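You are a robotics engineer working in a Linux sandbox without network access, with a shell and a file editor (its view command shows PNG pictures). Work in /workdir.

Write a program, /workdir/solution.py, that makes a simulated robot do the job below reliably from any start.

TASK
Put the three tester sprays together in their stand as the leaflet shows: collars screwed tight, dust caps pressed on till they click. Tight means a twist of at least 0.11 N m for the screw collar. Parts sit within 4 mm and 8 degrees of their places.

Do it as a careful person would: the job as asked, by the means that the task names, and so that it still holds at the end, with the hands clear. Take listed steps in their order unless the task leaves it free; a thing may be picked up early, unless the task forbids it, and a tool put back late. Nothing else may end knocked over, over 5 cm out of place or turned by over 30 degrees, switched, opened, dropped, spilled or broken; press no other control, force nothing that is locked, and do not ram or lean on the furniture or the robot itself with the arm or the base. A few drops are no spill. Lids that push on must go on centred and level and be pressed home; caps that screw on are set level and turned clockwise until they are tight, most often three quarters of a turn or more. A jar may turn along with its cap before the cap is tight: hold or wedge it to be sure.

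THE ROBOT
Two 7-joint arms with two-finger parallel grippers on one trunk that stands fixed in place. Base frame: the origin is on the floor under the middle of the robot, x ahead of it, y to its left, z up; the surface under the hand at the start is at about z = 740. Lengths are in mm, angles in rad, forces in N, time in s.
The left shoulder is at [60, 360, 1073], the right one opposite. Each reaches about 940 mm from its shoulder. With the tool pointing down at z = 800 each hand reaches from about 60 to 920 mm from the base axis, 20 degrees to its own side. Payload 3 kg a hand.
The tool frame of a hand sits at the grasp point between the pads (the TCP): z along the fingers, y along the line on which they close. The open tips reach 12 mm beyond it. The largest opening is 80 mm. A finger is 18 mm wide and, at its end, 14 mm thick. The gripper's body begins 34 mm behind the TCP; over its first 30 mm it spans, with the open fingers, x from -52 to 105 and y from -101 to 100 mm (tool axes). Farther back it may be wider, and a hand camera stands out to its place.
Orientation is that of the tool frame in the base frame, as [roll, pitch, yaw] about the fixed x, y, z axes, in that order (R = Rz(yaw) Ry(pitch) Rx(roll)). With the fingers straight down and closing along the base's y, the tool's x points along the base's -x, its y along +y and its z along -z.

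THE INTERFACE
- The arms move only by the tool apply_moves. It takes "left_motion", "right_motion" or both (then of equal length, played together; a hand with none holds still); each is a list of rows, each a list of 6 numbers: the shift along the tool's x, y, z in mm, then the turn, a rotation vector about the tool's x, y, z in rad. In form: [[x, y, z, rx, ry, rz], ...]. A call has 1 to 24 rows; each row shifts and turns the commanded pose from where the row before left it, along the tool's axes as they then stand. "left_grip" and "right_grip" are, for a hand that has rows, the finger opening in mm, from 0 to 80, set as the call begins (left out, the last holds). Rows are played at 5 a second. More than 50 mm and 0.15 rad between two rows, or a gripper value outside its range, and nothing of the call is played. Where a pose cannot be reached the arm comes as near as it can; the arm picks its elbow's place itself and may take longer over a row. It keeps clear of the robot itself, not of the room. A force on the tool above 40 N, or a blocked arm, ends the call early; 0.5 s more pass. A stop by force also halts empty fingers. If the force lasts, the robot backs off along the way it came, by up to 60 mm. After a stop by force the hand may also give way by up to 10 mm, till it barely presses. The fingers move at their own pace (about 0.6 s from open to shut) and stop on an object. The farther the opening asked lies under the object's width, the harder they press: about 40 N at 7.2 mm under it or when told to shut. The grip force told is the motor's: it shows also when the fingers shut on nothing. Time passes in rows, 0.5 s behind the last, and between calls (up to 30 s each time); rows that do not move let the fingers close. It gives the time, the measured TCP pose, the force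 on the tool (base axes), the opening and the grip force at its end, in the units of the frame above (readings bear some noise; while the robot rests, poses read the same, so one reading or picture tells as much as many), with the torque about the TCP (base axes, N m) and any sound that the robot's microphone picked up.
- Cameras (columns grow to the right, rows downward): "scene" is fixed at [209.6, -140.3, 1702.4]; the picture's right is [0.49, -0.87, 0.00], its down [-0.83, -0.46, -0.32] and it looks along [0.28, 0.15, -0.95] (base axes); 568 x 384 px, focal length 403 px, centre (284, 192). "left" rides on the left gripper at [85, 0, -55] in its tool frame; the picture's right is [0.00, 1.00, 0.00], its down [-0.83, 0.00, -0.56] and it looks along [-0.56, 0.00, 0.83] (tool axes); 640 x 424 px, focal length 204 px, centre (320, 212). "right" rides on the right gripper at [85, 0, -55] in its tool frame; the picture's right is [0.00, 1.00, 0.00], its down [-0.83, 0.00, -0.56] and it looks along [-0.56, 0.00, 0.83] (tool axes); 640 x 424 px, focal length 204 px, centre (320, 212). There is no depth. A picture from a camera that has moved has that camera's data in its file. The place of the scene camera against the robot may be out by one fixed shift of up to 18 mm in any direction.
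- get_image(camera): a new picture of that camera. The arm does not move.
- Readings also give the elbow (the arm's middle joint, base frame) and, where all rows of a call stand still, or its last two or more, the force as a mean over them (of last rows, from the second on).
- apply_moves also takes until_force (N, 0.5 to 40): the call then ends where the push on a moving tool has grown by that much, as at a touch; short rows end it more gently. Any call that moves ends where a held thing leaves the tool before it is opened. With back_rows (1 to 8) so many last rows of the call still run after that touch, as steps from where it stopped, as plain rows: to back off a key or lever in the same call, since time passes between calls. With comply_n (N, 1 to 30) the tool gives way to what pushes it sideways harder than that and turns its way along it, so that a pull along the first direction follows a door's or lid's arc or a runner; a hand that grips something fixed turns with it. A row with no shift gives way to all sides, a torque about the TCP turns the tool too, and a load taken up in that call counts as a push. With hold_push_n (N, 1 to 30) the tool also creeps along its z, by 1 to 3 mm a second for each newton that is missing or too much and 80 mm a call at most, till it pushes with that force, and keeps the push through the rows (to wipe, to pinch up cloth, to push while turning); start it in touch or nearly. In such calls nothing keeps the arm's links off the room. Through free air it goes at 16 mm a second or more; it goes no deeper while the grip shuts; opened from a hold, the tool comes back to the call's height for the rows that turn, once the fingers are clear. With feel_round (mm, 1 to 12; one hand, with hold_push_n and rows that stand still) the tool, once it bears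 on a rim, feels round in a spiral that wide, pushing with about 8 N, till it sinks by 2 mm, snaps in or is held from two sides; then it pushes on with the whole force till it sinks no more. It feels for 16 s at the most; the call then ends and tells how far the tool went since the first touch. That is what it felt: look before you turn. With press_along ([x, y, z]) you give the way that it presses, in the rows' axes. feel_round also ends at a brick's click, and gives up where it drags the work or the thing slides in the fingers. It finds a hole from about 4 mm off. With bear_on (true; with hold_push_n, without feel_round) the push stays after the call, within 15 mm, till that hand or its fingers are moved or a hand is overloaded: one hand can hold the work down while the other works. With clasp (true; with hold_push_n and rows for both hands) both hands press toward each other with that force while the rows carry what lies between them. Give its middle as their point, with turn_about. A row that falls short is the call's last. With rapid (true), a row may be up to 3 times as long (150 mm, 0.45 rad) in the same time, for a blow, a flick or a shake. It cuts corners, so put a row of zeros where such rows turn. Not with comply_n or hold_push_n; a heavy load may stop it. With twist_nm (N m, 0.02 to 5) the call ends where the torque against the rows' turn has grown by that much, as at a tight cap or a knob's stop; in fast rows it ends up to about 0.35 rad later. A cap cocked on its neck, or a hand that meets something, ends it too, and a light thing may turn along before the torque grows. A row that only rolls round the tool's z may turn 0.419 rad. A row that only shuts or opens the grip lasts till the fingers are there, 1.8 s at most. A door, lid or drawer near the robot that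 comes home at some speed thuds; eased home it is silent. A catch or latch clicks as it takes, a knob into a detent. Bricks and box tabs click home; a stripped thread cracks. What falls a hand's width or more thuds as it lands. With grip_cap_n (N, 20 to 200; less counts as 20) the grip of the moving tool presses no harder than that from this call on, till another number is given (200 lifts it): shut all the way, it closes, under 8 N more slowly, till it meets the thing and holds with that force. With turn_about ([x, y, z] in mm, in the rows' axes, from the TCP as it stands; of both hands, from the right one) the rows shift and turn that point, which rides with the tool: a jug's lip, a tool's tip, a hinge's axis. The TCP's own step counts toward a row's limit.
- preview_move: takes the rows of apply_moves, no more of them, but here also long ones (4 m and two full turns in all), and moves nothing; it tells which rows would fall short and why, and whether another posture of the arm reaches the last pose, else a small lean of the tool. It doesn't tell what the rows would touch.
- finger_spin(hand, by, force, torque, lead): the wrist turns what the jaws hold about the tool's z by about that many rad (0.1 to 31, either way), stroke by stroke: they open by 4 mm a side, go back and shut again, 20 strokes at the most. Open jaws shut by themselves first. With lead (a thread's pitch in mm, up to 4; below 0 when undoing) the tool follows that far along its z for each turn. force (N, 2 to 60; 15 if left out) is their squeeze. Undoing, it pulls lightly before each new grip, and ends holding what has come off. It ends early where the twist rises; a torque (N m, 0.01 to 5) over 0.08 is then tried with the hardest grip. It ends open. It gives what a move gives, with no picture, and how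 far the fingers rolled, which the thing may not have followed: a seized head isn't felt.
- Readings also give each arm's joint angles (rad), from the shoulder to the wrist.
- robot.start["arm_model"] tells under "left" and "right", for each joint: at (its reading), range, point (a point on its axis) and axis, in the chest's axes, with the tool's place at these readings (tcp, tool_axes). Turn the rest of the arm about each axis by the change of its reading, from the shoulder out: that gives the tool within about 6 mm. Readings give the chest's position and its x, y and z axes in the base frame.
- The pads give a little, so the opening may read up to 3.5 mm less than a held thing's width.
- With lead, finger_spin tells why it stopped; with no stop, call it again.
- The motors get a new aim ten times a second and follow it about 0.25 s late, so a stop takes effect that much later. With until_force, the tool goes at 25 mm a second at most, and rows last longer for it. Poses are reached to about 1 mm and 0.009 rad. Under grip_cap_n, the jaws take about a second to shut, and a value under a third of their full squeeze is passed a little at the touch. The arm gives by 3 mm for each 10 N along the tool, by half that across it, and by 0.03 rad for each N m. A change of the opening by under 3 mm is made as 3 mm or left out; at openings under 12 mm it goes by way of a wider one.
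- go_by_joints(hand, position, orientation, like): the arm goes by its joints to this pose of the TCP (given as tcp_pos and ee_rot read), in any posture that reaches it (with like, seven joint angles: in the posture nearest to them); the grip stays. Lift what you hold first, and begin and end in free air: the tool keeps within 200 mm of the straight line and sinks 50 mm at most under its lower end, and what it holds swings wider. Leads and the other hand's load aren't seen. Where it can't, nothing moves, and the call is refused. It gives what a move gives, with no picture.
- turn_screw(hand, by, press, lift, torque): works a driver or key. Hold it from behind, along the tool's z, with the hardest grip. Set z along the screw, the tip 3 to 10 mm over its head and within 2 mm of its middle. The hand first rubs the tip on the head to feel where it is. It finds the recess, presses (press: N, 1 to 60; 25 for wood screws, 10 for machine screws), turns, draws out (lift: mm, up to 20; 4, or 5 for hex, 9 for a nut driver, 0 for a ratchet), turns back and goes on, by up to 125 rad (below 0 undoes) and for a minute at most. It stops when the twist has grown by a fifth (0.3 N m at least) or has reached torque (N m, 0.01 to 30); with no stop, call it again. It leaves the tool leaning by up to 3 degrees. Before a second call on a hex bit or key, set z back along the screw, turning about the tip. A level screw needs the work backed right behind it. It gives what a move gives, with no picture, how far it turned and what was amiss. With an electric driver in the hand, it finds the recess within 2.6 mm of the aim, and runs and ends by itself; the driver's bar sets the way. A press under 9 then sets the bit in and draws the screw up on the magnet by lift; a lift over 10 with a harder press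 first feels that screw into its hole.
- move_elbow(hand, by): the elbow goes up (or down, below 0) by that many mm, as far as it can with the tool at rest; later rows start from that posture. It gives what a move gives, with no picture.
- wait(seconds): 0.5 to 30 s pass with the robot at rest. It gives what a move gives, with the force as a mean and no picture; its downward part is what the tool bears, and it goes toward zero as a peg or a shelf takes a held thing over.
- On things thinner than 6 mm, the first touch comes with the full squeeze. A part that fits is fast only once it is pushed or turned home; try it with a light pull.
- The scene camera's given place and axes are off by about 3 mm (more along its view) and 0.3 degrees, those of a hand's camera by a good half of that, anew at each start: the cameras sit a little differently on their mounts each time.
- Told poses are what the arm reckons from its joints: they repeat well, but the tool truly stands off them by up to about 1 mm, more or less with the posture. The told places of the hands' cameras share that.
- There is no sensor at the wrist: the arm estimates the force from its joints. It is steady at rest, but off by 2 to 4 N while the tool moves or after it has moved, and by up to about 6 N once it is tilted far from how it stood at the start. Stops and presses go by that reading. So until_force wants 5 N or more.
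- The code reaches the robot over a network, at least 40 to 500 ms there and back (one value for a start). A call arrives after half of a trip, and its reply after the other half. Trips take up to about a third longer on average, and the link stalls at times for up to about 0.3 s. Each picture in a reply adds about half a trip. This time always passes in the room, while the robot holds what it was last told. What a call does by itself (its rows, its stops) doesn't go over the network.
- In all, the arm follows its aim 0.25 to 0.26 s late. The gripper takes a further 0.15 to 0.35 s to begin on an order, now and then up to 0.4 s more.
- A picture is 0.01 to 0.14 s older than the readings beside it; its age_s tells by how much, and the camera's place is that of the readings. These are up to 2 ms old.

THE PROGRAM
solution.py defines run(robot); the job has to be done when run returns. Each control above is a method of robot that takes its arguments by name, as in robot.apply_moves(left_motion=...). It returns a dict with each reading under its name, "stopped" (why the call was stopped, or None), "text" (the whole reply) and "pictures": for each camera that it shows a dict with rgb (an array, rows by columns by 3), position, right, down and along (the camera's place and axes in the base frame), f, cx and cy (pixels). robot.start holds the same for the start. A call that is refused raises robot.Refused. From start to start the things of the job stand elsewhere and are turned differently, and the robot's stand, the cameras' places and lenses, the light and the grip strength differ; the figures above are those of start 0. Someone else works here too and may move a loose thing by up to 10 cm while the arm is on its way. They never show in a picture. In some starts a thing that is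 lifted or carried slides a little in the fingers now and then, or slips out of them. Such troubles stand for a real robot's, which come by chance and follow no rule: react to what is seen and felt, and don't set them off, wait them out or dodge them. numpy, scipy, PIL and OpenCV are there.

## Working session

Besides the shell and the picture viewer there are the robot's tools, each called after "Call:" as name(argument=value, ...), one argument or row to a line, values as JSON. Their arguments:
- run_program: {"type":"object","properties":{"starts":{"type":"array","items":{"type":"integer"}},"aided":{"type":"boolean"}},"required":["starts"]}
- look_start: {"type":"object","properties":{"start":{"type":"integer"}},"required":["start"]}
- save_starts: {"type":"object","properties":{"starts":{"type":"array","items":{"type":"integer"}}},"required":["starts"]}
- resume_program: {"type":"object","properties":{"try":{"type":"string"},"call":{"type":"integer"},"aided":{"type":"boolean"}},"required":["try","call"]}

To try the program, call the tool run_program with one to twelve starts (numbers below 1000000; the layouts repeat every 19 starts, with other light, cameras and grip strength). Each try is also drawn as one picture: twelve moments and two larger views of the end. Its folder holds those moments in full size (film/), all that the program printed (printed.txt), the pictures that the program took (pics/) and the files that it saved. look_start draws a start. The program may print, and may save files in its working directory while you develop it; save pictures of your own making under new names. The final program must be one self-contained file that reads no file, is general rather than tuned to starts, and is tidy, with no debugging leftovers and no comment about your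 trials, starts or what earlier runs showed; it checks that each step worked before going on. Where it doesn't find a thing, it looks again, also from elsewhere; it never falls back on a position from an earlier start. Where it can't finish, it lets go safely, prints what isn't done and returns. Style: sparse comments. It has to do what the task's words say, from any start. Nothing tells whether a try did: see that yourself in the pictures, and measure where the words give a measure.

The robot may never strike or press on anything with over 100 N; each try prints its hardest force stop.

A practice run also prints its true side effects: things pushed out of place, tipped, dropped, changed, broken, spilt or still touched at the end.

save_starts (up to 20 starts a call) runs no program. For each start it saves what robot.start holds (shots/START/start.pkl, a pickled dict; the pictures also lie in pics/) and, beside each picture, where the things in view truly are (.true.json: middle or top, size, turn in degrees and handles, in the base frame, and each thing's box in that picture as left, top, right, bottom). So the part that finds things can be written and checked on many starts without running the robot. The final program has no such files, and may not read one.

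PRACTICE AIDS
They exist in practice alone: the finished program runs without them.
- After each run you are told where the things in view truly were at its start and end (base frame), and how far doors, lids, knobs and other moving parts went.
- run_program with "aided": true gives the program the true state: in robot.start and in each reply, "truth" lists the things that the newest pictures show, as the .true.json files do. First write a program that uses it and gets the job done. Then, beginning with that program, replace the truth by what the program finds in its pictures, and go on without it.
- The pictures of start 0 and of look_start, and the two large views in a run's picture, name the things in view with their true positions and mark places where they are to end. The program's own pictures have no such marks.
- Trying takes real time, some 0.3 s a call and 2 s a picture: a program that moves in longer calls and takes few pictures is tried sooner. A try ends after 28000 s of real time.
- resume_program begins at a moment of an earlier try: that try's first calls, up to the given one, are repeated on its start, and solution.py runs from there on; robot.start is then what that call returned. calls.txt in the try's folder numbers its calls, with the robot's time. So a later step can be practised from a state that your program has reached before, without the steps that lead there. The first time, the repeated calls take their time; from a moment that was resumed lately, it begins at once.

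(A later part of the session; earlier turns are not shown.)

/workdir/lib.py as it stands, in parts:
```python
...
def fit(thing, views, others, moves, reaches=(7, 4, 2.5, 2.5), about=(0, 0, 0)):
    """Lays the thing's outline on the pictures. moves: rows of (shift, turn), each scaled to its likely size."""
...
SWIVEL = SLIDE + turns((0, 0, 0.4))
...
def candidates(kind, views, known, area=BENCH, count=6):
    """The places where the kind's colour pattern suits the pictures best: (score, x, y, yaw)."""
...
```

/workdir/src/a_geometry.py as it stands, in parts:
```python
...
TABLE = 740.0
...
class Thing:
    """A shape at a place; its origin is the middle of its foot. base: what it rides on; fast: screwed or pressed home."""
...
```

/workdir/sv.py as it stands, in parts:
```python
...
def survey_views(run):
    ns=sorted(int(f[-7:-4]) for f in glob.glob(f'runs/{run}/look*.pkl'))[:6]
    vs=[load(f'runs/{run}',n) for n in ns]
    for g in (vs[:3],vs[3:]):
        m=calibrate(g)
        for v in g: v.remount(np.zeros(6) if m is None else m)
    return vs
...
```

```bash
cd /workdir && sed -n 1,300p src/f_job.py
```

```text
# ---------------------------------------------------------------- the job

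HIGH = TABLE + 305
PITCH = 3.0 / (2 * math.pi)
WIND = 0.25
REPEATS = 4
WANTED = {**dict.fromkeys(COLOURS, 1), 'pump holder': 1, 'stand': 1, 'sign': 1, 'leaflet': 2, 'cap': 3, 'collar': 3,
          'pump': 3}
SUPPORTS = {'pump': COLOURS, 'collar': COLOURS, 'cap': ('collar',)}


class Job:
    def __init__(self, robot):
        self.arms = [Arm(robot, 'right'), Arm(robot, 'left')]
        self.scene = Scene(self.arms)
        self.homes, self.goal, self.blocked = {}, None, None
        self.doubted, self.astray, self.silent = set(), set(), set()

    # -- getting about

    def held(self):
        return [t for arm in self.arms if arm.grasp for t in (arm.grasp.thing, *self.scene.riders(arm.grasp.thing))]

    def standing(self):
        held = self.held()
        return [thing for thing in self.scene.things if thing not in held]

    def route(self, arm, goal, grip=None):
        """Goes up, across at the lowest height that is clear, and down."""
        cloud = self.scene.cloud(self.held())
        cloud = cloud[cloud[:, 2] > TABLE + 30]
        start, opening = arm.aim, max(arm.opening, grip or 0)
        if len(start.at_height(0).steps_to(goal.at_height(0), 14, 0.1)) < 2:
            return arm.move(goal, stride=25, rest=2, grip=grip)

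        def clear(pose):
            load = arm.grasp and arm.grasp.load_at(pose.pos, pose.axes)
            return gaps(arm, pose, opening, cloud).min() > 14 and \
                (not load or load.pos[2] > TABLE + 45 and load_gap(load, cloud) > 9)

        lowest = max(min(start.pos[2], goal.pos[2]), TABLE + 90) if self.scene.things else HIGH
        for height in np.arange(lowest, max(lowest, HIGH + 30) + 1, 12):
            over = [pose.at_height(max(height, pose.pos[2])) for pose in (start, goal)]
            if all(clear(pose) for pose in over[0].steps_to(over[1], 20, 0.2)):
                break
        arm.move(*over, goal, rest=2, grip=grip)

    def park(self, arm):
        if not arm.parked:
            self.route(arm, Pose((330, arm.sign * 580, 1080), arm.sign * 0.5))
            arm.parked = True

    def travel(self, arm, goal, grip=None):
        for other in self.arms:
            if other is not arm:
                self.park(other)
        arm.parked = False
        self.route(arm, goal, grip)

    def look_from(self, arm, pose, grip=None):
        self.travel(arm, pose, grip)
        return arm.look()

    def hover(self, arm, pose):
        """The pose raised by up to 45 mm, as far as the arm reaches."""
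        raised = [pose.shifted(more * UP) for more in (45, 30, 15)]
        return next((high for high in raised if arm.reaches(high, 15)), raised[-1])

    def vantage(self, arm, pose):
        """A pose over the given one that is headed across it, as one heading leaves distances along it unsure."""
        cloud = self.scene.cloud(self.held())
        side = 1 if pose.yaw < arm.bearing(pose.pos) + 0.4 else -1
        for swing, more in itertools.product(side * np.array([1.4, -1.4, 0.9, -0.9]), range(15, 140, 30)):
            turned = Pose(pose.pos + more * UP, pose.yaw + swing, pose.pitch * bool(arm.grasp))
            if arm.reaches(turned, 15) and gaps(arm, turned, 80, cloud).min() > 14 and arm.swings(turned, pose):
                return turned
        return self.hover(arm, pose)

    # -- looking

    def look_around(self, lookouts):
        views = []
        for arm in sorted(self.arms, key=lambda arm: arm.parked):
            taken = [self.look_from(arm, Pose((x, arm.sign * y, HIGH), arm.sign * yaw), None if arm.grasp else 80)
                     for x, y, yaw in lookouts]
            if not arm.mount.any() and not arm.grasp:
                mount = calibrate(taken)
                arm.mount = arm.mount if mount is None else mount
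                for view in taken:
                    view.remount(arm.mount)
            views += taken
        return views

    def survey(self):
        """Finds everything; looks again from other places for what doesn't show."""
        views = []
        for lookouts in (((400, 170, 0), (660, 170, 0), (560, 0, -1.05)), ((640, 300, -0.9), (720, 60, 0), (480, 20, 0.7))):
            views += self.look_around(lookouts)
            missing = self.take_stock(views)
            if not missing:
                self.scene.clutter = find_clutter(views, self.standing())
                return
        raise Trouble('not found: ' + ', '.join(missing))

    def take_stock(self, views):
        scene, missing = self.scene, []
        for kind, count in WANTED.items():
            lost = [thing for thing in self.standing() if thing.kind == kind and kind != 'leaflet'
                    and not thing.seated and not self.recognise(thing, views)]
            count -= len(scene.all(kind)) - len(lost)
            if count:
                known = [thing for thing in self.standing() if thing not in lost and thing.base not in lost]
                found = search(kind, count, views, known, ((650, 1100), (-300, 800)) if kind == 'leaflet' else BENCH)
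                missing += [kind] * (count - len(found)) * (kind != 'leaflet')
                for old, new in itertools.zip_longest(lost, found):
                    if old and new:
                        self.shift(old, new)
                        self.doubted.discard(old)
                    elif new:
                        self.add(new)
        return missing

    def recognise(self, thing, views):
        """Finds a known thing where it was last, or else in a seat that it may have fallen into."""
        if thing.kind == 'pump' and thing.base:
            return True
        for place in [thing, *self.scene.open_seats(thing.kind)]:
            seen = self.locate(thing, views, moves_of(place) + shifts(0.3 * UP), place)
            if seen:
                self.shift(thing, seen)
                self.scene.settle(thing)
                return True
        return False

    def add(self, thing):
        scene = self.scene
        scene.things.append(thing)
        if thing.kind == 'pump holder':
            thing.axes = spin(wrap(thing.yaw + math.pi / 2, math.pi) - math.pi / 2)
            for place in RACK:
                scene.things.append(Thing('pump', thing.world(place), thing.yaw))
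                scene.things[-1].base = thing
        if thing.kind == 'sign':
            thing.base = Thing('sign holder', thing.pos - 10 * UP, thing.yaw)
            scene.things.append(thing.base)
            self.homes['sign holder'] = thing.base.copy()

    def shift(self, thing, to):
        """Notes that the thing, with all that rides on it, stands elsewhere."""
        if thing.kind in ('pump holder', 'sign'):
            to = to.copy(yaw=thing.yaw + wrap(to.yaw - thing.yaw, math.pi))
        if thing.kind == 'sign' and thing.base and not thing.seated:
            self.scene.relocate(thing.base, to.copy(to.pos - 10 * UP))
        self.scene.relocate(thing, to)

    def locate(self, thing, views, moves, place=None, latest=0.0):
        """The thing as the pictures show it near its known place, or near the one given; else None."""
        place = place or thing
        trial = place.copy()
        match = fit(trial, views, [other for other in self.standing() if other is not thing], moves)
        if match.points < 20 or match.share < 0.4 or match.latest < latest or norm(trial.pos - place.pos) > 14:
            return None
        return trial if place.fallen else trial.copy([*trial.pos[:2], place.pos[2]], trial.yaw)

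    def sight(self, thing, views, surely=False):
        """Refines where the thing stands. surely: it can't have gone, even if it doesn't show."""
        across = abs(views[0].hand.axes[:, 1] @ views[-1].hand.axes[:, 1]) < 0.7
        moves = moves_of(thing) + shifts((2 if across else 0.3) * UP)
        if not across and views[-1].hand.axes[2, 2] > -0.5:
            moves = sideways(views[-1])
        seen = self.locate(thing, views, moves, latest=0.3)
        if seen:
            self.shift(thing, seen)
        elif not surely:
            raise Trouble(f'the {thing.kind} is not where it was')

    def review(self, view):
        """Checks that the loose things near the hand still stand where they were seen."""
        things = self.standing()
        for thing in things:
            if not thing.base and thing not in self.doubted and norm(thing.pos - view.hand.pos) < 330:
                shown, share = view.presence(thing, things)
                if shown > 40 and share < 0.15:
                    self.doubted.add(thing)
                    raise Trouble(f'the {thing.kind} seems to have moved')

    def check_stand(self):
        """Looks whether the caps and the sign still stand in their places."""
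        arm = min(self.arms, key=lambda arm: arm.parked)
        front = self.scene.one('stand').pos + [-70, 0, 230]
        view = self.look_from(arm, Pose(front, arm.bearing(front) / 2), 80)
        for thing in self.scene.all('cap', 'sign'):
            if thing not in self.doubted and not self.locate(thing, [view], SLIDE):
                self.doubted.add(thing)
                thing.base = None
                raise Trouble(f'the {thing.kind} seems to have left its place')

    def check_grasp(self, arm, view):
        """Sees how the load sits in the fingers, in which it may have slid."""
        grasp, load, (x, y, z) = arm.grasp, view.load, view.hand.axes.T
        if not arm.holds():
            raise Trouble(f'the {load.kind} has left the hand')
        if load.kind in ('pump', 'sign') or grasp.thing.fallen:
            return
        moves = shifts(0.5 * x, 1.5 * z) + turns((0.015 if PARTS[load.kind].symmetry else 0.003) * y)
        match = fit(load, [view], [], moves, about=load.local(view.hand.pos))
        if match.points > 30 and match.share > 0.4:
            arm.grasp = Grasp(grasp.thing, view.hand.pos, view.hand.axes, load)
            if abs(arm.grasp.pitch - grasp.pitch) < 0.06:
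                arm.grasp.pitch = grasp.pitch
        view.carry(arm.grasp.load_at(view.hand.pos, view.hand.axes))

    # -- handling

    def grip(self, plan):
        arm, thing, part = plan.arm, plan.thing, PARTS[plan.thing.kind]
        line = plan.pick.axes[:, 1] @ thing.axes
        twist, clearance = heading(line), part.height - part.grasp + 21

        def pose(rise):
            yaw = plan.pick.yaw + wrap(heading(thing.axes @ line) - plan.pick.yaw)
            return grasp_pose(thing, yaw, plan.pick.pitch).shifted(rise * UP)

        views = [self.look_from(arm, self.vantage(arm, pose(clearance)), open_width(thing.kind, twist))]
        self.sight(thing, views)
        self.review(views[0])
        views.append(self.look_from(arm, pose(clearance)))
        self.sight(thing, views)
        arm.trim(pose(clearance), within=1.3)
        if arm.lower(arm.pos[2] - pose(0).pos[2], 8):
            raise Trouble(f'the hand touched something on its way down to the {thing.kind}')
        arm.set_grip(0)
        if not part.fills(arm.opening, twist):
            self.astray.add(thing)
            raise Trouble(f'the fingers missed the {thing.kind}')
        arm.grasp = Grasp(thing, arm.pos, arm.axes)
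        arm.grasp.foot[1] = 0
        if part.symmetry == math.pi:
            arm.grasp.twist = wrap(round(arm.grasp.twist / (math.pi / 2)) * math.pi / 2)

    def pick(self, plan):
        arm, thing = plan.arm, plan.thing
        self.grip(plan)
        self.goal, thing.base, thing.fast = plan.goal, None, False
        if thing.fallen and not PARTS[thing.kind].symmetry:
            arm.grasp = Grasp(thing, plan.place.pos, plan.place.axes, plan.goal)
        arm.move(arm.aim.shifted((120 if thing.kind == 'pump' else 30) * UP), stride=20)

    def sight_goal(self, goal, views):
        """Where the load's foot is to go, by what it is to stand on."""
        if not goal.seated:
            return goal
        self.sight(self.scene.one('stand'), views)
        goal = self.scene.seat(goal.kind, goal.index)
        for under in self.scene.stack(goal.pos):
            if under.kind in SUPPORTS.get(goal.kind, ()):
                if len(views) > 1:
                    self.sight(under, views, surely=True)
                goal.pos[:2] = under.pos[:2]
        return goal

    def place(self, arm):
        """Brings what the arm holds to its goal and sets it down."""
        thing, goal = arm.grasp.thing, self.goal
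        part, fallen = PARTS[thing.kind], thing.fallen
        goal = self.scene.seat(thing.kind, goal.index) if goal.seated else goal
        yaw = self.scene.plan_place(arm, goal)
        if yaw is None:
            raise Trouble(f'there is no room to set the {thing.kind} down')
        twist, stroke = yaw - goal.yaw, part.stroke if goal.seated else 20
        lead = goal.axes @ [0, -25, 0] * (thing.kind == 'sign')

        def pose(offset):
            return arm.grasp.pose_for(goal.pos + offset, yaw + wrap(goal.yaw + twist - yaw))

        snug = goal.seated and thing.kind in SUPPORTS
        views = [self.look_from(arm, (self.vantage if snug else self.hover)(arm, pose(lead + stroke * UP)))]
        self.check_grasp(arm, views[0])
        goal = self.sight_goal(goal, views)
        self.review(views[0])
        views.append(self.look_from(arm, pose(lead + stroke * UP)))
        self.check_grasp(arm, views[1])
        goal = self.sight_goal(goal, views)
        clicks = arm.clicks
        if snug and thing.kind == 'collar':
            pump = next(under for under in self.scene.stack(goal.pos) if under.kind == 'pump')
            head = self.locate(pump, views, SLIDE + shifts(2 * UP)) or goal
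            stroke = self.sink(arm, pose([*(head.pos - goal.pos)[:2], 0]), stroke, until=12)
        if goal.seated:
            self.sink(arm, pose(0), stroke)
        elif not arm.lower(stroke + 12, 6, gentle=24):
            raise Trouble(f'the {thing.kind} did not reach the table')
        thing.pos[2] = goal.pos[2]
        if snug and thing.kind == 'collar':
            self.screw(arm)
        else:
            self.let_go(arm)
            thing.fast = arm.clicks > clicks
```

```bash
cd /workdir && sed -n 300,560p src/f_job.py; cat src/z_dev.py
```

```text
            thing.fast = arm.clicks > clicks
        view = arm.look()
        if fallen and not goal.seated:
            self.astray.add(thing)
        elif not self.locate(thing, [view], sideways(view)):
            self.astray.add(thing)
            raise Trouble(f'the {thing.kind} is not where it was set down')
        self.scene.settle(thing)

    def sink(self, arm, seated, rise, until=None):
        """Lowers the load home, or until it is that far over it.

        Where it stops on a rim, lifts it and tries the likeliest other spot."""
        foot, part = arm.grasp.foot, PARTS[arm.grasp.thing.kind]
        offsets = np.c_[spots(*[np.linspace(-5, 5, 41) * part.slack] * 2), np.zeros(41 ** 2)]
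        spread = (np.linalg.norm(offsets, axis=1) / part.slack) ** 2
        fresh = np.exp(-spread / 2) + 0.04 * np.exp(-spread / 12)
        belief, rim = fresh, None
        for _ in range(24):
            best = cv2.GaussianBlur(belief.reshape(41, 41), (0, 0), 2.5).argmax()
            arm.trim(seated.shifted(offsets[best] + rise * UP), foot, within=max(0.35, part.slack / 3))
            touched = arm.lower(rise - until, 6, gentle=12) if until else arm.lower(rise + 10, 6, gentle=19)
            at = arm.pos + arm.axes @ foot - seated.pos - seated.axes @ foot
            if not touched if until else touched and at[2] < part.play:
                return at[2]
            if not touched:
                break
            if rim is None or abs(at[2] - rim) > 3:
                belief, rim = fresh, at[2]
            belief = belief * (1 - 0.9 * np.exp(-(np.linalg.norm((offsets - at)[:, :2], axis=1) / part.slack) ** 4))
            rise = at[2] + 3 if at[2] < 60 else part.stroke
            arm.move(arm.aim.shifted((rise - at[2] + 0.5) * UP))
        raise Trouble(f'the {arm.grasp.thing.kind} did not reach its place')

    def let_go(self, arm):
        grasp, thing = arm.grasp, arm.grasp.thing
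        part, load = PARTS[thing.kind], grasp.load_at(arm.pos, arm.axes)
        self.scene.relocate(thing, thing.copy([*load.pos[:2], thing.pos[2]], load.yaw))
        arm.grasp = None
        arm.set_grip(free_width(thing.kind, grasp.twist))
        arm.move(arm.aim.shifted((part.height - part.grasp + 34) * UP), stride=20, rest=2)

    def screw(self, arm):
        """Turns the held collar clockwise, stroke by stroke, until it is tight, and lets go."""
        grasp, collar, start = arm.grasp, arm.grasp.thing, arm.pose
        top = self.scene.seat('collar', 0).pos[2]
        turned = (top - collar.pos[2]) / PITCH
        axis = grasp.load_at(start.pos, start.axes).pos + (0.8 + PITCH * turned) * UP
        low, high = self.scene.free_turn(arm, start.shifted(-6 * UP), 44)

        def pose(angle, yaw):
            return grasp.pose_for(axis - PITCH * min(angle, 14) * UP, yaw)

        def stroke(angle):
            poses, done = [], 0
            while done < angle:
                done = min(angle, done + (0.14 if turned + done < 11.6 else 0.06))
                poses.append(pose(turned + done, arm.aim.yaw - done))
            return poses

        try:
            for _ in range(12):
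                before = arm.aim.yaw
                stopped = arm.follow(stroke(before - low - WIND), twist_nm=0.3)
                turned += before - arm.aim.yaw
                arm.follow(stroke(WIND * bool(stopped)), rest=3)
                turned += WIND * bool(stopped)
                wound = arm.torque
                arm.set_grip(44)
                if wound - arm.torque > 0.17:
                    collar.fast = True
                    # The bottle has wedged in its pocket: turn it straight again.
                    arm.set_grip(0)
                    return arm.move(Pose(arm.aim.pos + 0.5 * UP, arm.aim.yaw + 0.11), rest=1)
                if turned > 20:
                    break
                arm.roll(high)
                arm.trim(pose(turned, high), grasp.foot, within=0.8)
                arm.set_grip(0)
            raise Trouble('the collar does not get tight')
        finally:
            collar.pos[2] = top - min(PITCH * turned, 6)
            self.let_go(arm)

    def tighten(self, collar):
        plan = self.scene.plan(collar, collar)
        if not plan:
            raise Trouble('no way to reach a loose collar')
        self.grip(plan)
        self.screw(plan.arm)

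    def press(self, cap):
        """Presses the cap on with the shut fingertips until it clicks."""
        arm = min(self.arms, key=lambda arm: norm(arm.pos - cap.pos))
        if norm(arm.pos - cap.pos) > 90:
            plan = self.scene.plan(cap, cap)
            if not plan:
                raise Trouble('no way to reach a loose cap')
            arm = plan.arm
            self.sight(cap, [self.look_from(arm, plan.pick.shifted(44 * UP), 40)])
        above, clicks = Pose(cap.pos + 52 * UP, arm.aim.yaw), arm.clicks
        arm.set_grip(0)
        arm.move(above, stride=15, rest=1)
        for force in (18, 28):
            arm.lower(22, force, gentle=18)
            arm.move(above, stride=10)
            cap.fast = arm.clicks > clicks
            if cap.fast:
                return
        self.silent.add(cap)

    def carry(self, plan):
        self.pick(plan)
        self.place(plan.arm)

    def push_sign(self):
        push = self.scene.plan_push(self.homes['sign holder'])
        if not push:
            return False
        arm, start, end = push
        sign = self.scene.one('sign')
        views = [self.look_from(arm, start.shifted(70 * UP), 60)]
        self.sight(sign, views)
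        if arm.lower(70, 8, gentle=20):
            raise Trouble('the hand touched something behind the sign')
        arm.follow(start.steps_to(end, 3, 0.04), until_force=10)
        arm.move(arm.aim.shifted(spin(end.yaw) @ [4, 0, 0]), rest=1)
        arm.move(arm.aim.shifted(70 * UP), stride=20, rest=2)
        self.shift(sign, sign.copy(sign.pos + end.pos - start.pos + spin(start.yaw) @ [6, 0, 0], sign.yaw + end.yaw - start.yaw))
        self.sight(sign, [arm.look()])
        return True

    # -- what comes next

    def free(self, thing):
        """Moves the thing to an easy place, or first the pump holder out of its way; tells whether it could."""
        scene = self.scene
        plan = scene.plan_aside(thing)
        if (not plan or plan.cost > 1.5 * EASY) and 'pump holder' not in self.homes:
            room = scene.plan_room(thing)
            if room:
                self.homes['pump holder'], self.blocked = room.thing.copy(), thing
                plan = room
        if plan:
            self.carry(plan)
        return bool(plan)

    def next_parts(self):
        """The parts that the leaflet calls for now, each with its seat."""
        scene = self.scene
        bottles = sorted(scene.loose(*COLOURS), key=lambda bottle: -bottle.pos[0])
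        if bottles:
            return [(bottle, scene.seat(bottle.kind, COLOURS.index(bottle.kind))) for bottle in bottles[:1]]
        for kind in ('pump', 'collar', 'cap'):
            if scene.loose(kind):
                return [(thing, scene.open_seats(kind)[0]) for thing in scene.loose(kind)]
        return [(sign, scene.seat('sign', 0)) for sign in scene.loose('sign')]

    def step(self):
        """Does the next thing; tells whether there was any left."""
        scene = self.scene
        for arm in self.arms:
            if arm.grasp:
                self.place(arm)
                return True
        for thing in scene.all('collar', 'cap'):
            if thing.seated and not thing.fast and thing not in self.silent:
                (self.tighten if thing.kind == 'collar' else self.press)(thing)
                return True
        if self.blocked:
            thing, self.blocked = self.blocked, None
            return self.free(thing) or True
        if 'pump holder' in self.homes:
            plan = scene.plan(scene.one('pump holder'), self.homes['pump holder'])
            if plan:
                self.carry(plan)
                del self.homes['pump holder']
                return True
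        if scene.loose(*COLOURS):
            if any(scene.awkward(thing) and self.free(thing) for thing in scene.loose('collar', 'cap')):
                return True
        parts = self.next_parts()
        if not parts:
            self.check_stand()
            return False
        plans = [plan for plan in (scene.plan(thing, seat) for thing, seat in parts) if plan]
        plan = min(plans, key=lambda plan: plan.cost, default=None)
        if not plan or plan.cost > 1.5 * EASY:
            thing = plan.thing if plan else parts[0][0]
            if self.push_sign() if thing.kind == 'sign' else thing.kind != 'pump' and self.free(thing):
                return True
        if not plan:
            raise Trouble(f'no way to take the {parts[0][0].kind} to its place')
        self.carry(plan)
        return True

    def withdraw(self):
        """Takes the hands up and clear of whatever they were at."""
        for arm in self.arms:
            if not arm.parked:
                arm.resync()
                arm.follow([])
                if arm.grasp and not arm.holds():
                    self.astray.add(arm.grasp.thing)
                    arm.grasp = None
                if not arm.grasp:
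                    arm.set_grip(arm.opening + 12)
                arm.follow(arm.aim.steps_to(arm.aim.shifted(np.clip(HIGH - arm.pos[2], 0, 170) * UP), 20, 1), rest=2)
                arm.resync()

    def work(self):
        """Works through the steps, looking anew after each trouble, until the same one keeps coming."""
        steps, troubles = iter(range(90)), collections.Counter()
        while max(troubles.values(), default=0) < REPEATS and sum(troubles.values()) < 5 * REPEATS:
            try:
                if troubles:
                    self.withdraw()
                # A load held from the side would swing too wide on the way round the table.
                if not any(arm.grasp and abs(arm.grasp.pitch) > 0.3 for arm in self.arms):
                    self.survey()
                for _ in steps:
                    if not self.step():
                        break
                return
            except Trouble as trouble:
                print(f'Trouble: {trouble}.')
                troubles[str(trouble)] += 1
        self.withdraw()

    def retire(self, arm):
        """Sets down on bare table what could not be brought to its place, and takes the hand away."""
        if arm.grasp:
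            for spot in self.scene.free_spots(arm.grasp.thing, 1):
                self.travel(arm, arm.grasp.pose_for(spot.pos + 50 * UP, arm.aim.yaw))
            arm.lower(arm.pos[2] - TABLE, 6, gentle=30)
            self.let_go(arm)
        self.park(arm)

    def undone(self):
        scene = self.scene
        counts = {kind: count - sum(t.seated and (t.fast or kind not in ('collar', 'cap')) for t in scene.all(kind))
                  for kind, count in WANTED.items() if kind in PARTS and kind != 'pump holder'}
        return [f'{count} x {kind}' for kind, count in counts.items() if count]

    def run(self):
        self.work()
        for arm in sorted(self.arms, key=lambda arm: not arm.grasp):
            try:
                self.retire(arm)
            except Trouble as trouble:
                print(f'Trouble: {trouble}.')
        print('Not done: ' + ', '.join(self.undone()) if self.undone() else 'All parts are in place.')


def run(robot):
    Job(robot).run()


# ======== DEV ========
import time as _time, pickle as _pickle, traceback as _tb
_LOG=open('log.txt','w'); _S={'n':0,'t':0.0,'truth':None,'job':None,'t0':_time.time()}
def log(*a):
    f=lambda x: str(np.round(x,1).tolist()).replace(',','') if isinstance(x,np.ndarray) else f'{x:.2f}' if isinstance(x,float) else str(x)
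    _LOG.write(f"#{_S['n']} {_S['t']:.0f}s "+' '.join(map(f,a))+'\n'); _LOG.flush()
_KIND={'tester stand':'stand','mist pump':'pump','tester sign':'sign','screw collar':'collar','dust cap':'cap','pump holder':'pump holder'}
def _true(thing):
    best=None
    for t in _S['truth'] or []:
        k=_KIND.get(t['name']) or ('spray bottle' in t['name'] and t['name'].split()[0])
        if k==thing.kind:
            mid=thing.world([0,0,t['size'][2]/2]); d=np.array(t['centre'])-mid
            if best is None or norm(d)<norm(best[0]): best=(d,t)
    if not best: return ''
    return f"TRUE{np.round(best[0],1).tolist()} dyaw {math.degrees(wrap(math.radians(best[1]['yaw'])-thing.yaw,math.pi)):.1f} tilt {best[1].get('tilt')}".replace(',','')
class _Robot:
    def __init__(s,r): s.r=r; s.start=r.start; s.Refused=r.Refused
    def __getattr__(s,name):
        def call(**k):
            r=getattr(s.r,name)(**k); _S['n']+=1; _S['t']=r.get('time',_S['t'])
            if name=='get_image': _S['truth']=r.get('truth')
            else:
                h='left' if 'left_motion' in k or k.get('hand')=='left' else 'right'
                o={a:b for a,b in k.items() if 'motion' not in a}
                ex=[l for l in r['text'].split('\n') if not l.startswith(('time','left','chest','right','truth','stops so'))]
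                o={a.replace(h+'_',''):b for a,b in o.items()}; ex=[l.replace('the force on the tool changed by as much as was asked','TOUCH').split('; the commanded pose now lies')[0] for l in ex]
                if o or ex: log('   ',h[0],len(k.get(h+'_motion',[])),o,np.array(r[h+'_tcp_pos']),'yaw %.3f'%r[h+'_ee_rot'][2],'F',np.array(r[h+'_contact_force']),'Mz',r[h+'_moment'][2],'op',r[h+'_opening'],' | '.join(ex)[:230])
            return r
        return call
_look=Arm.look
def look(self):
    v=_look(self); v.n=_S['n']; j=_S['job']
    _pickle.dump(dict(pic=dict(position=v.told_eye,right=v.told_axes[:,0],down=v.told_axes[:,1],along=v.told_axes[:,2],f=v.focal,cx=v.centre[0],cy=v.centre[1]),side=self.side,pos=self.pos,axes=self.axes,opening=self.opening,mount=self.mount,load=v.load and (v.load.kind,v.load.pos,v.load.axes),things=[(t.kind,t.pos,t.axes) for t in j.standing()],truth=_S['truth']),open(f'look{v.n:03d}.pkl','wb'))
    return v
Arm.look=look
_fit=fit
def fit(*a,**k):
    r=_fit(*a,**k); _S['fit']=r; return r
_locate=Job.locate
def locate(self,thing,views,*a,**k):
    r=_locate(self,thing,views,*a,**k); t=r or thing
    log('  locate',thing.kind,len(views),bool(r),'n',_S['fit'][0],'sh',_S['fit'][1],_S['fit'][2],'d',(t.pos-thing.pos)[:2],'%.1f'%math.degrees(wrap(t.yaw-thing.yaw)),'at',t.pos,_true(t)); return r
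Job.locate=locate
_pres=View.presence
def presence(self,thing,others):
    r=_pres(self,thing,others)
    if r[0]>30 and r[1]<0.55: log('  presence',thing.kind,thing.pos,r[0],float(r[1]))
    return r
View.presence=presence
_cg=Job.check_grasp
def check_grasp(self,arm,view):
    _S['fit']=(0,0.,0.); g=arm.grasp; before=_true(view.load); ld=view.load; _cg(self,arm,view); s=Grasp(ld,view.hand.pos,view.hand.axes)
    log('  inhand',g.thing.kind,'n',_S['fit'][0],'sh',_S['fit'][1],'dfoot',s.foot-g.foot,'dpitch %.1f'%math.degrees(s.pitch-g.pitch),'before',before[:22],'after',_true(view.load))
Job.check_grasp=check_grasp
def _trace(name,desc=lambda *a:''):
    f=getattr(Job,name)
    def g(self,*a,**k):
        log(name.upper(),desc(*a),'real %.0f'%(_time.time()-_S['t0']))
        try: return f(self,*a,**k)
        except Trouble as t: log('TROUBLE in',name,t); raise
    setattr(Job,name,g)
_trace('survey'); _trace('tighten'); _trace('withdraw'); _trace('place',lambda a:a.grasp.thing.kind); _trace('screw'); _trace('sink'); _trace('press'); _trace('push_sign')
_trace('pick',lambda p:f"{p.thing.kind} {p.arm.side} cost {p.cost:.0f} at {p.thing.pos.round()} yaw {math.degrees(p.pick.yaw):.0f} pitch {math.degrees(p.pick.pitch):.0f} to {p.goal.pos.round()} {'seat' if p.goal.seated else 'spot'}")
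REPEATS=2
def _dump(j):
    T=j.scene.things; ix=lambda t: None if t is None else T.index(t)
    th=lambda t: None if t is None else (t.kind,t.pos.tolist(),t.axes.tolist(),ix(t.base),t.index,bool(t.fast),len(t.solids))
    return dict(things=[th(t) for t in T],clutter=j.scene.clutter.astype(np.int16).tolist(),homes={k:th(t) for k,t in j.homes.items()},goal=th(j.goal),blocked=ix(j.blocked),
        arms=[dict(mount=a.mount.tolist(),parked=a.parked,tfc=[x.tolist() for x in a.tool_from_camera],aim=(a.aim.pos.tolist(),a.aim.yaw,a.aim.pitch),shoulder=a.shoulder.tolist(),rr=[float(x) for x in a.roll_range],
        grasp=a.grasp and (ix(a.grasp.thing),a.grasp.foot.tolist(),a.grasp.pitch,a.grasp.twist)) for a in j.arms],n=_S['n'])
def _restore(robot,d):
    def init(a,robot,side):
        e=d['arms'][side=='left']; a.robot,a.side,a.sign=robot,side,1 if side=='left' else -1
        a.shoulder,a.roll_range,a.mount,a.parked,a.clicks,a.grasp=np.array(e['shoulder']),e['rr'],np.array(e['mount']),e['parked'],0,None
        a.tool_from_camera=[np.array(x) for x in e['tfc']]; a.read(robot.start if side+'_tcp_pos' in robot.start else robot.wait(seconds=0.5)); a.aim=Pose(*e['aim']); a.aim_axes=a.aim.axes
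    Arm.__init__=init; j=Job(robot); T=j.scene.things
    def mk(e):
        t=Thing(e[0],e[1],axes=np.array(e[2])); t.index,t.fast=e[4],e[5]; t.solids=t.solids[:e[6]]; return t
    T+=[mk(e) for e in d['things']]
    for t,e in zip(T,d['things']): t.base=None if e[3] is None else T[e[3]]
    j.scene.clutter=np.array(d['clutter'],float).reshape(-1,3); j.homes={k:mk(e) for k,e in d['homes'].items()}; j.blocked=None if d['blocked'] is None else T[d['blocked']]
    if d['goal']: j.goal=mk(d['goal']); j.goal.base=None if d['goal'][3] is None else T[d['goal'][3]]
    for a,e in zip(j.arms,d['arms']):
        if e['grasp']: g=a.grasp=Grasp(T[e['grasp'][0]],a.pos,a.axes); g.foot,g.pitch,g.twist=np.array(e['grasp'][1]),*e['grasp'][2:]
    _S['n']=d['n']; return j
def _saving(name):
    f=getattr(Job,name)
    def g(self,*a,**k):
        open(f"state{_S['n']:03d}{name[0]}.json",'w').write(__import__('json').dumps(_dump(self),default=float)); return f(self,*a,**k)
    setattr(Job,name,g)
_saving('step'); _saving('withdraw')
RESUME=None
def run(robot):
    robot=_Robot(robot)
    job=_S['job']=_restore(robot,RESUME) if RESUME else Job(robot)
    if RESUME:
        survey=job.survey
        def first():
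            job.survey=survey
            if RESUME.get('trouble'): raise Trouble('resumed')
        job.survey=first
    try: job.run()
    except Exception: log(_tb.format_exc()); print(_tb.format_exc().splitlines()[-1][:200])
    log('END real %.0f'%(_time.time()-_S['t0']))
_RNG=np.random.default_rng(0)
def _arm_drop(arm,row):
    """the next moves open the hand at that row"""
    follow=arm.follow; left=[row]
    def f(poses,rest=0,grip=None,**o):
        if len(poses)+rest<=left[0]: left[0]-=len(poses)+rest+3; return follow(poses,rest,grip,**o)
        del arm.follow; k=max(left[0],0); poses=poses+poses[-1:]*rest
        if k>1: follow(poses[:k-1])
        log('DROP',arm.grasp.thing.kind,arm.pos)
        follow(poses[max(k-1,0):k+3],grip=arm.opening+10); arm.set_grip(0)
        return 'the held thing left the tool'
    arm.follow=f
```

```bash
cd /workdir && cat sv.py rv.py tv.py st.py exp_drop.py ed.py; ls runs | tail -30
```

```text
from rv import *
import time
def survey_views(run):
    ns=sorted(int(f[-7:-4]) for f in glob.glob(f'runs/{run}/look*.pkl'))[:6]
    vs=[load(f'runs/{run}',n) for n in ns]
    for g in (vs[:3],vs[3:]):
        m=calibrate(g)
        for v in g: v.remount(np.zeros(6) if m is None else m)
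    return vs
if __name__=='__main__':
    vs=survey_views(sys.argv[1])
    j=Job.__new__(Job); j.arms=[]; j.scene=Scene([]); j.homes={}; j.doubted=set(); j.astray=set()
    print('missing',j.take_stock(vs))
    for t in j.scene.things: print(t.kind,t.pos.round(1),round(math.degrees(t.yaw)))
    grid([np.vstack([overlay(v,[],1)[:,:,:],tonemap(v)]) for v in (vs[1],vs[2],vs[4])],3)
from tv import *
import sys,os
def load(run,n):
    run=glob.glob(f'runs/{run}*')[0] if not run.startswith('runs') else run
    d=pickle.load(open(f'{run}/look{n:03d}.pkl','rb'))
    ls=sorted(glob.glob(run+'/look*.pkl')); ps=[f for f in sorted(glob.glob(run+'/pics/*.png'),key=lambda f:int(os.path.basename(f).split('_')[0])) if not os.path.basename(f).startswith('000')]
    rgb=d['rgb'] if 'rgb' in d else cv2.imread(ps[ls.index(f'{run}/look{n:03d}.pkl')+len(ps)-len(ls)])[:,:,::-1]
    ld=d['load'] and Thing(d['load'][0],d['load'][1],axes=d['load'][2])
    v=View(dict(d['pic'],rgb=rgb),d['pos'],d['axes'],d['opening'],d['mount'],ld)
    v.things=[Thing(k,p,axes=a) for k,p,a in d['things']]; v.truth=d['truth']; return v
def draw(v,near=70,sc=3,r=(90,100),at=None,marks=True):
    c=v.hand.world([0,0,25]) if at is None else at
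    T=[t for t in v.things if norm((t.pos-v.hand.pos)[:2])<near]+([v.load] if v.load else [])
    im=overlay(v,[],sc,around(v,c,r),rot=False); x0,y0=around(v,c,r)[:2]
    for t in T*marks:
        ol=v.outline(t,v.things)
        for tone,pts,n in ol:
            for q in v.project(t.world(pts)): cv2.circle(im,tuple(np.round(((q-[x0,y0])*sc-.5)*8).astype(int)),7,(0,0,255),-1,cv2.LINE_AA,3)
        for q in v.edges(t,ol,2.5)[2]: cv2.circle(im,tuple(np.round(((q-[x0,y0])*sc-.5)*8).astype(int)),7,(0,255,255),-1,cv2.LINE_AA,3)
    return im[::-1,::-1]
if __name__=='__main__':
    grid([draw(load(sys.argv[1],int(n))) for n in sys.argv[2:]],3)
from lib import *
from data import *
def mkview(p,mount=np.zeros(6),opening=80): return View(p,p['tcp'][0],p['tcp'][1],opening,mount)
KIND={'tester stand':'stand','mist pump':'pump','tester sign':'sign','screw collar':'collar','dust cap':'cap','pump holder':'pump holder','sign holder':'sign holder','tester spray leaflet':'leaflet'}
def things_of(tr):
    out=[]
    for t in tr:
        k=KIND.get(t['name']) or (t['name'].split()[0] if 'spray bottle' in t['name'] else None)
        if not k: continue
        th=Thing(k,[*t['centre'][:2],t['foot_top_z'][0]],math.radians(t['yaw']-(90 if k=='sign holder' else 0)))
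        if k=='leaflet': th.pos=th.world([0,-96.5,0])
        out.append(th)
    return out
def overlay(v,things,sc=3,crop=None,wire=False,gamma=.7,edges=True,rot=True):
    im=(255*(v.rgb[:,:,::-1]/255)**gamma).astype(np.uint8)
    if crop is None: crop=(0,0,640,424)
    x0,y0,x1,y1=[int(c) for c in crop]
    M=np.float32([[sc,0,(0.5-x0)*sc-.5],[0,sc,(0.5-y0)*sc-.5]])
    im=cv2.warpAffine(im,M,(int((x1-x0)*sc),int((y1-y0)*sc)),flags=cv2.INTER_CUBIC)
    P=lambda q:np.round(((q-[x0,y0])*sc-.5)*8).astype(np.int32)
    for t in things:
        for s in t.solids:
            if s.tone is None or wire:
                q=v.project(t.world(s.points))
                if q.min()>-3000: cv2.polylines(im,[cv2.convexHull(P(q))],True,(255,255,0),1,cv2.LINE_AA,3)
        if t.kind!='hand':
            for tone,pts,n in v.outline(t,things):
                for q in P(v.project(t.world(pts))): cv2.circle(im,tuple(q),6,(0,0,255),-1,cv2.LINE_AA,3)
    return np.ascontiguousarray(im[::-1,::-1]) if rot else im
def around(v,P,r):
    q=v.project(np.array(P,float)); r=np.broadcast_to(r,2); return (*(q-r).round(),*(q+r).round())
def tonemap(v):
    col={'table':(60,80,110),'wood':(120,180,200),'white':(255,255,255),'black':(0,0,0),'purple':(255,0,160),'green':(0,220,0),'orange':(0,120,255),'yellow':(0,255,255),'teal':(220,220,0)}
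    im=np.full(v.rgb.shape,128,np.uint8)
    for k,c in col.items(): im[v.tones[k]>0]=c
    im[v.open==0]=(0,0,160)
    return im[::-1,::-1]
def grid(ims,cols,out='v/a.png'):
    H=max(i.shape[0] for i in ims);W=max(i.shape[1] for i in ims)
    ims=[cv2.copyMakeBorder(np.ascontiguousarray(i),0,H-i.shape[0],0,W-i.shape[1],0) for i in ims]
    while len(ims)%cols: ims.append(ims[0]*0)
    cv2.imwrite(out,np.vstack([np.hstack(ims[i:i+cols]) for i in range(0,len(ims),cols)]))
# load a saved state offline
from lib import *
import lib,json,time,sys
def state(path):
    d=json.load(open(path)); j=Job.__new__(Job); arms=[]
    for side,e in zip(('right','left'),d['arms']):
        a=Arm.__new__(Arm); a.side,a.sign=side,1 if side=='left' else -1
        a.shoulder,a.roll_range,a.mount,a.parked,a.clicks,a.grasp=np.array(e['shoulder']),e['rr'],np.array(e['mount']),e['parked'],0,None
        a.aim=Pose(*e['aim']); a.pos,a.axes,a.opening=a.aim.pos,a.aim.axes,40; arms.append(a)
    j.arms=arms; j.scene=Scene(arms); T=j.scene.things
    def mk(e):
        t=Thing(e[0],e[1],axes=np.array(e[2])); t.index,t.fast=e[4],e[5]; t.solids=t.solids[:e[6]]; return t
    T+=[mk(e) for e in d['things']]
    for t,e in zip(T,d['things']): t.base=None if e[3] is None else T[e[3]]
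    j.scene.clutter=np.array(d['clutter'],float).reshape(-1,3); j.homes={k:mk(e) for k,e in d['homes'].items()}
    return j
def show(p): return 'NONE' if p is None else f"{p.arm.side[0]} cost {p.cost:.0f} pick {math.degrees(p.pick.yaw):.0f}/{math.degrees(p.pick.pitch):.0f} place {math.degrees(p.place.yaw):.0f}/{math.degrees(p.place.pitch):.0f} to {p.goal.pos.round()}"
def run(robot):
    robot=_Robot(robot); job=_S['job']=Job(robot); sc=job.scene
    rng=np.random.default_rng(int(abs(robot.start['left_tcp_pos'][0]*1000+robot.start['pictures']['left']['rgb'].sum())))
    job.survey(); grip=job.grip; dropped=[]
    def drop(thing,goal):
        plan=sc.plan(thing,goal)
        if not plan: return False
        def g(plan): grip(plan); _arm_drop(plan.arm,int(rng.integers(0,17))+4*(thing.kind=='pump'))
        job.grip=g
        try: job.carry(plan)
        except Trouble: job.withdraw()
        job.grip=grip; plan.arm.__dict__.pop('follow',None); sc.things.remove(thing); dropped.append(thing.kind); return True
    try:
        for _ in range(2):
            t,g=job.next_parts()[0]; p=sc.plan(t,g)
            if p: job.carry(p)
        idx=[t.index for t in sc.all(*COLOURS) if t.seated] or [1]
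        for kind in ('pump','collar','cap'):
            n=0
            for t in sc.loose(kind):
                if n<2: n+=drop(t,sc.seat(kind,idx[n%len(idx)]))
        t,g=job.next_parts()[0]; drop(t,g)
        log('FINAL SURVEY'); seen={}
        views=job.look_around(((400, 170, 0), (660, 170, 0), (560, 0, -1.05)))
        for v in views:
            for t in _pickle.load(open(f'look{v.n:03d}.pkl','rb'))['truth']:
                k=_KIND.get(t['name']) or ('spray bottle' in t['name'] and t['name'].split()[0])
                c=np.array(t['centre'])
                if k in dropped and not any(o.kind==k and norm(o.pos[:2]-c[:2])<4 and t['tilt']<5 for o in sc.things): seen[tuple(t['centre'])]=(k,t)
        log('DROPPED',dropped)
        for c,(k,t) in seen.items():
            log('AT',k,t['centre'],'tilt',t['tilt'],'yaw',t['yaw'],t['foot_top_z'])
            if c[2]<700 or not 330<c[0]<860: continue
            arm=job.arms[c[1]>0]; p=Pose((c[0],c[1],max(t['foot_top_z'][1]+60,850)),arm.bearing(np.array(c))/2)
            cloud=sc.cloud()
            while gaps(arm,p,80,cloud).min()<14 and p.pos[2]<1000: p=p.shifted(10*UP)
            try:
                a=job.look_from(arm,job.vantage(arm,p),80); b=job.look_from(arm,p); log('CLOSE',k,list(c),a.n,b.n)
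            except Trouble as e: log(e); job.withdraw()
    except Exception: log(_tb.format_exc())
    log('END real %.0f'%(_time.time()-_S['t0']))
def sub(path, old, new, n=1):
    path='src/'+{'A':'a_geometry','V':'b_vision','S':'c_search','R':'d_arm','P':'e_plan','J':'f_job','Z':'z_dev'}[path]+'.py'
    s=open(path).read(); assert s.count(old)>=1, (path, old[:70]); open(path,'w').write(s.replace(old,new,n))
def between(path, start, end, new):
    path='src/'+{'A':'a_geometry','V':'b_vision','S':'c_search','R':'d_arm','P':'e_plan','J':'f_job','Z':'z_dev'}[path]+'.py'
    s=open(path).read(); a=s.index(start); b=s.index(end,a) if end else len(s); open(path,'w').write(s[:a]+new+s[b:])
017_start0
018_start0
019_start0
019_start1
019_start2
019_start3
020_start0
020_start10
020_start11
020_start12
020_start15
020_start16
020_start4
020_start5
020_start6
020_start7
020_start8
020_start9
021_start19
021_start20
021_start21
021_start22
021_start23
021_start24
021_start25
021_start26
021_start27
021_start28
021_start29
021_start30
```

```bash
cd /workdir && export OMP_NUM_THREADS=1 && cat > t5.py <<'E'
from sv import *
vs=survey_views('021_start29')
print(candidates('orange',vs,[]))
for sc,x,y,_ in candidates('orange',vs,[])[:2]:
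    for s in (0,45,90,135):
        t=Thing('orange',(x,y,TABLE),math.radians(s)); m=fit(t,vs,[],SWIVEL,(10,7,4,2.5,2.5)); print(s,t.pos.round(1),round(math.degrees(t.yaw)),m)
for v in vs: print(v.hand.pos.round(), [ (t['name'],t['centre'],t['yaw']) for t in v.truth or [] if 'orange' in t['name']])
E
python3 t5.py; python3 sv.py 021_start29; grep -v "^#[0-9]* [0-9]*s    " runs/021_start29/log.txt | head -30
```

```text
[(np.float64(0.2588939694512812), np.float64(420.0), np.float64(66.0), np.float64(0.0)), (np.float64(0.13868339743347632), np.float64(426.0), np.float64(93.0), np.float64(0.0)), (np.float64(-0.13575451712556072), np.float64(447.0), np.float64(75.0), np.float64(0.0)), (np.float64(-0.21225388704822742), np.float64(570.0), np.float64(198.0), np.float64(0.0)), (np.float64(-0.2391237702359812), np.float64(399.0), np.float64(84.0), np.float64(0.0)), (np.float64(-0.3178514757182839), np.float64(240.0), np.float64(-6.0), np.float64(0.0))]
0 [420.8  77.4 740. ] 35 Match(points=421, share=0.8034351145038168, latest=0.8555555555555555)
45 [420.8  77.4 740. ] 35 Match(points=420, share=0.8015267175572519, latest=0.8555555555555555)
90 [420.5  77.6 740. ] 86 Match(points=238, share=0.46393762183235865, latest=0.5056179775280899)
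135 [421.3  77.4 740. ] -152 Match(points=344, share=0.6564885496183206, latest=0.5591397849462365)
0 [420.9  77.3 740. ] 32 Match(points=386, share=0.7394636015325671, latest=0.75)
45 [420.8  77.4 740. ] 35 Match(points=423, share=0.8072519083969466, latest=0.8586956521739131)
90 [422.6  86.6 740. ] 126 Match(points=120, share=0.2510460251046025, latest=0.5333333333333333)
135 [424.7  87.3 740. ] 112 Match(points=119, share=0.2510548523206751, latest=0.36666666666666664)
[ 400. -170. 1045.] [('orange spray bottle', [421.0, 77.0, 799.0], -146.0)]
[ 660. -171. 1045.] [('orange spray bottle', [421.0, 77.0, 799.0], -146.0)]
[ 560.    0. 1045.] [('orange spray bottle', [421.0, 77.0, 799.0], -146.0)]
[ 400.  169. 1044.] [('orange spray bottle', [421.0, 77.0, 799.0], -146.0)]
[ 661.  170. 1045.] [('orange spray bottle', [421.0, 77.0, 799.0], -146.0)]
[ 560.    0. 1045.] [('orange spray bottle', [421.0, 77.0, 799.0], -146.0)]
missing ['orange']
purple [728.4 -29.5 740. ] -2
green [ 709.9 -152.1  740. ] -80
pump holder [647.5 188.4 740. ] -89
pump [599.5 187.7 754. ] -89
pump [647.5 188.4 754. ] -89
pump [695.5 189.1 754. ] -89
stand [603.7 -30.  740. ] -91
sign [506.7  18.4 750. ] 88
sign holder [506.7  18.4 740. ] 88
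leaflet [820. 550. 740.] -90
leaflet [795.  70. 740.] -94
cap [ 762.1 -208.6  740. ] 0
cap [ 501.7 -205.1  740. ] 0
cap [435.1 -42.7 740. ] 0
collar [493.5 221.9 740. ] 0
collar [ 433.2 -120.6  740. ] 0
collar [451.8 147.7 740. ] 0
#0 0s SURVEY  real 0
```

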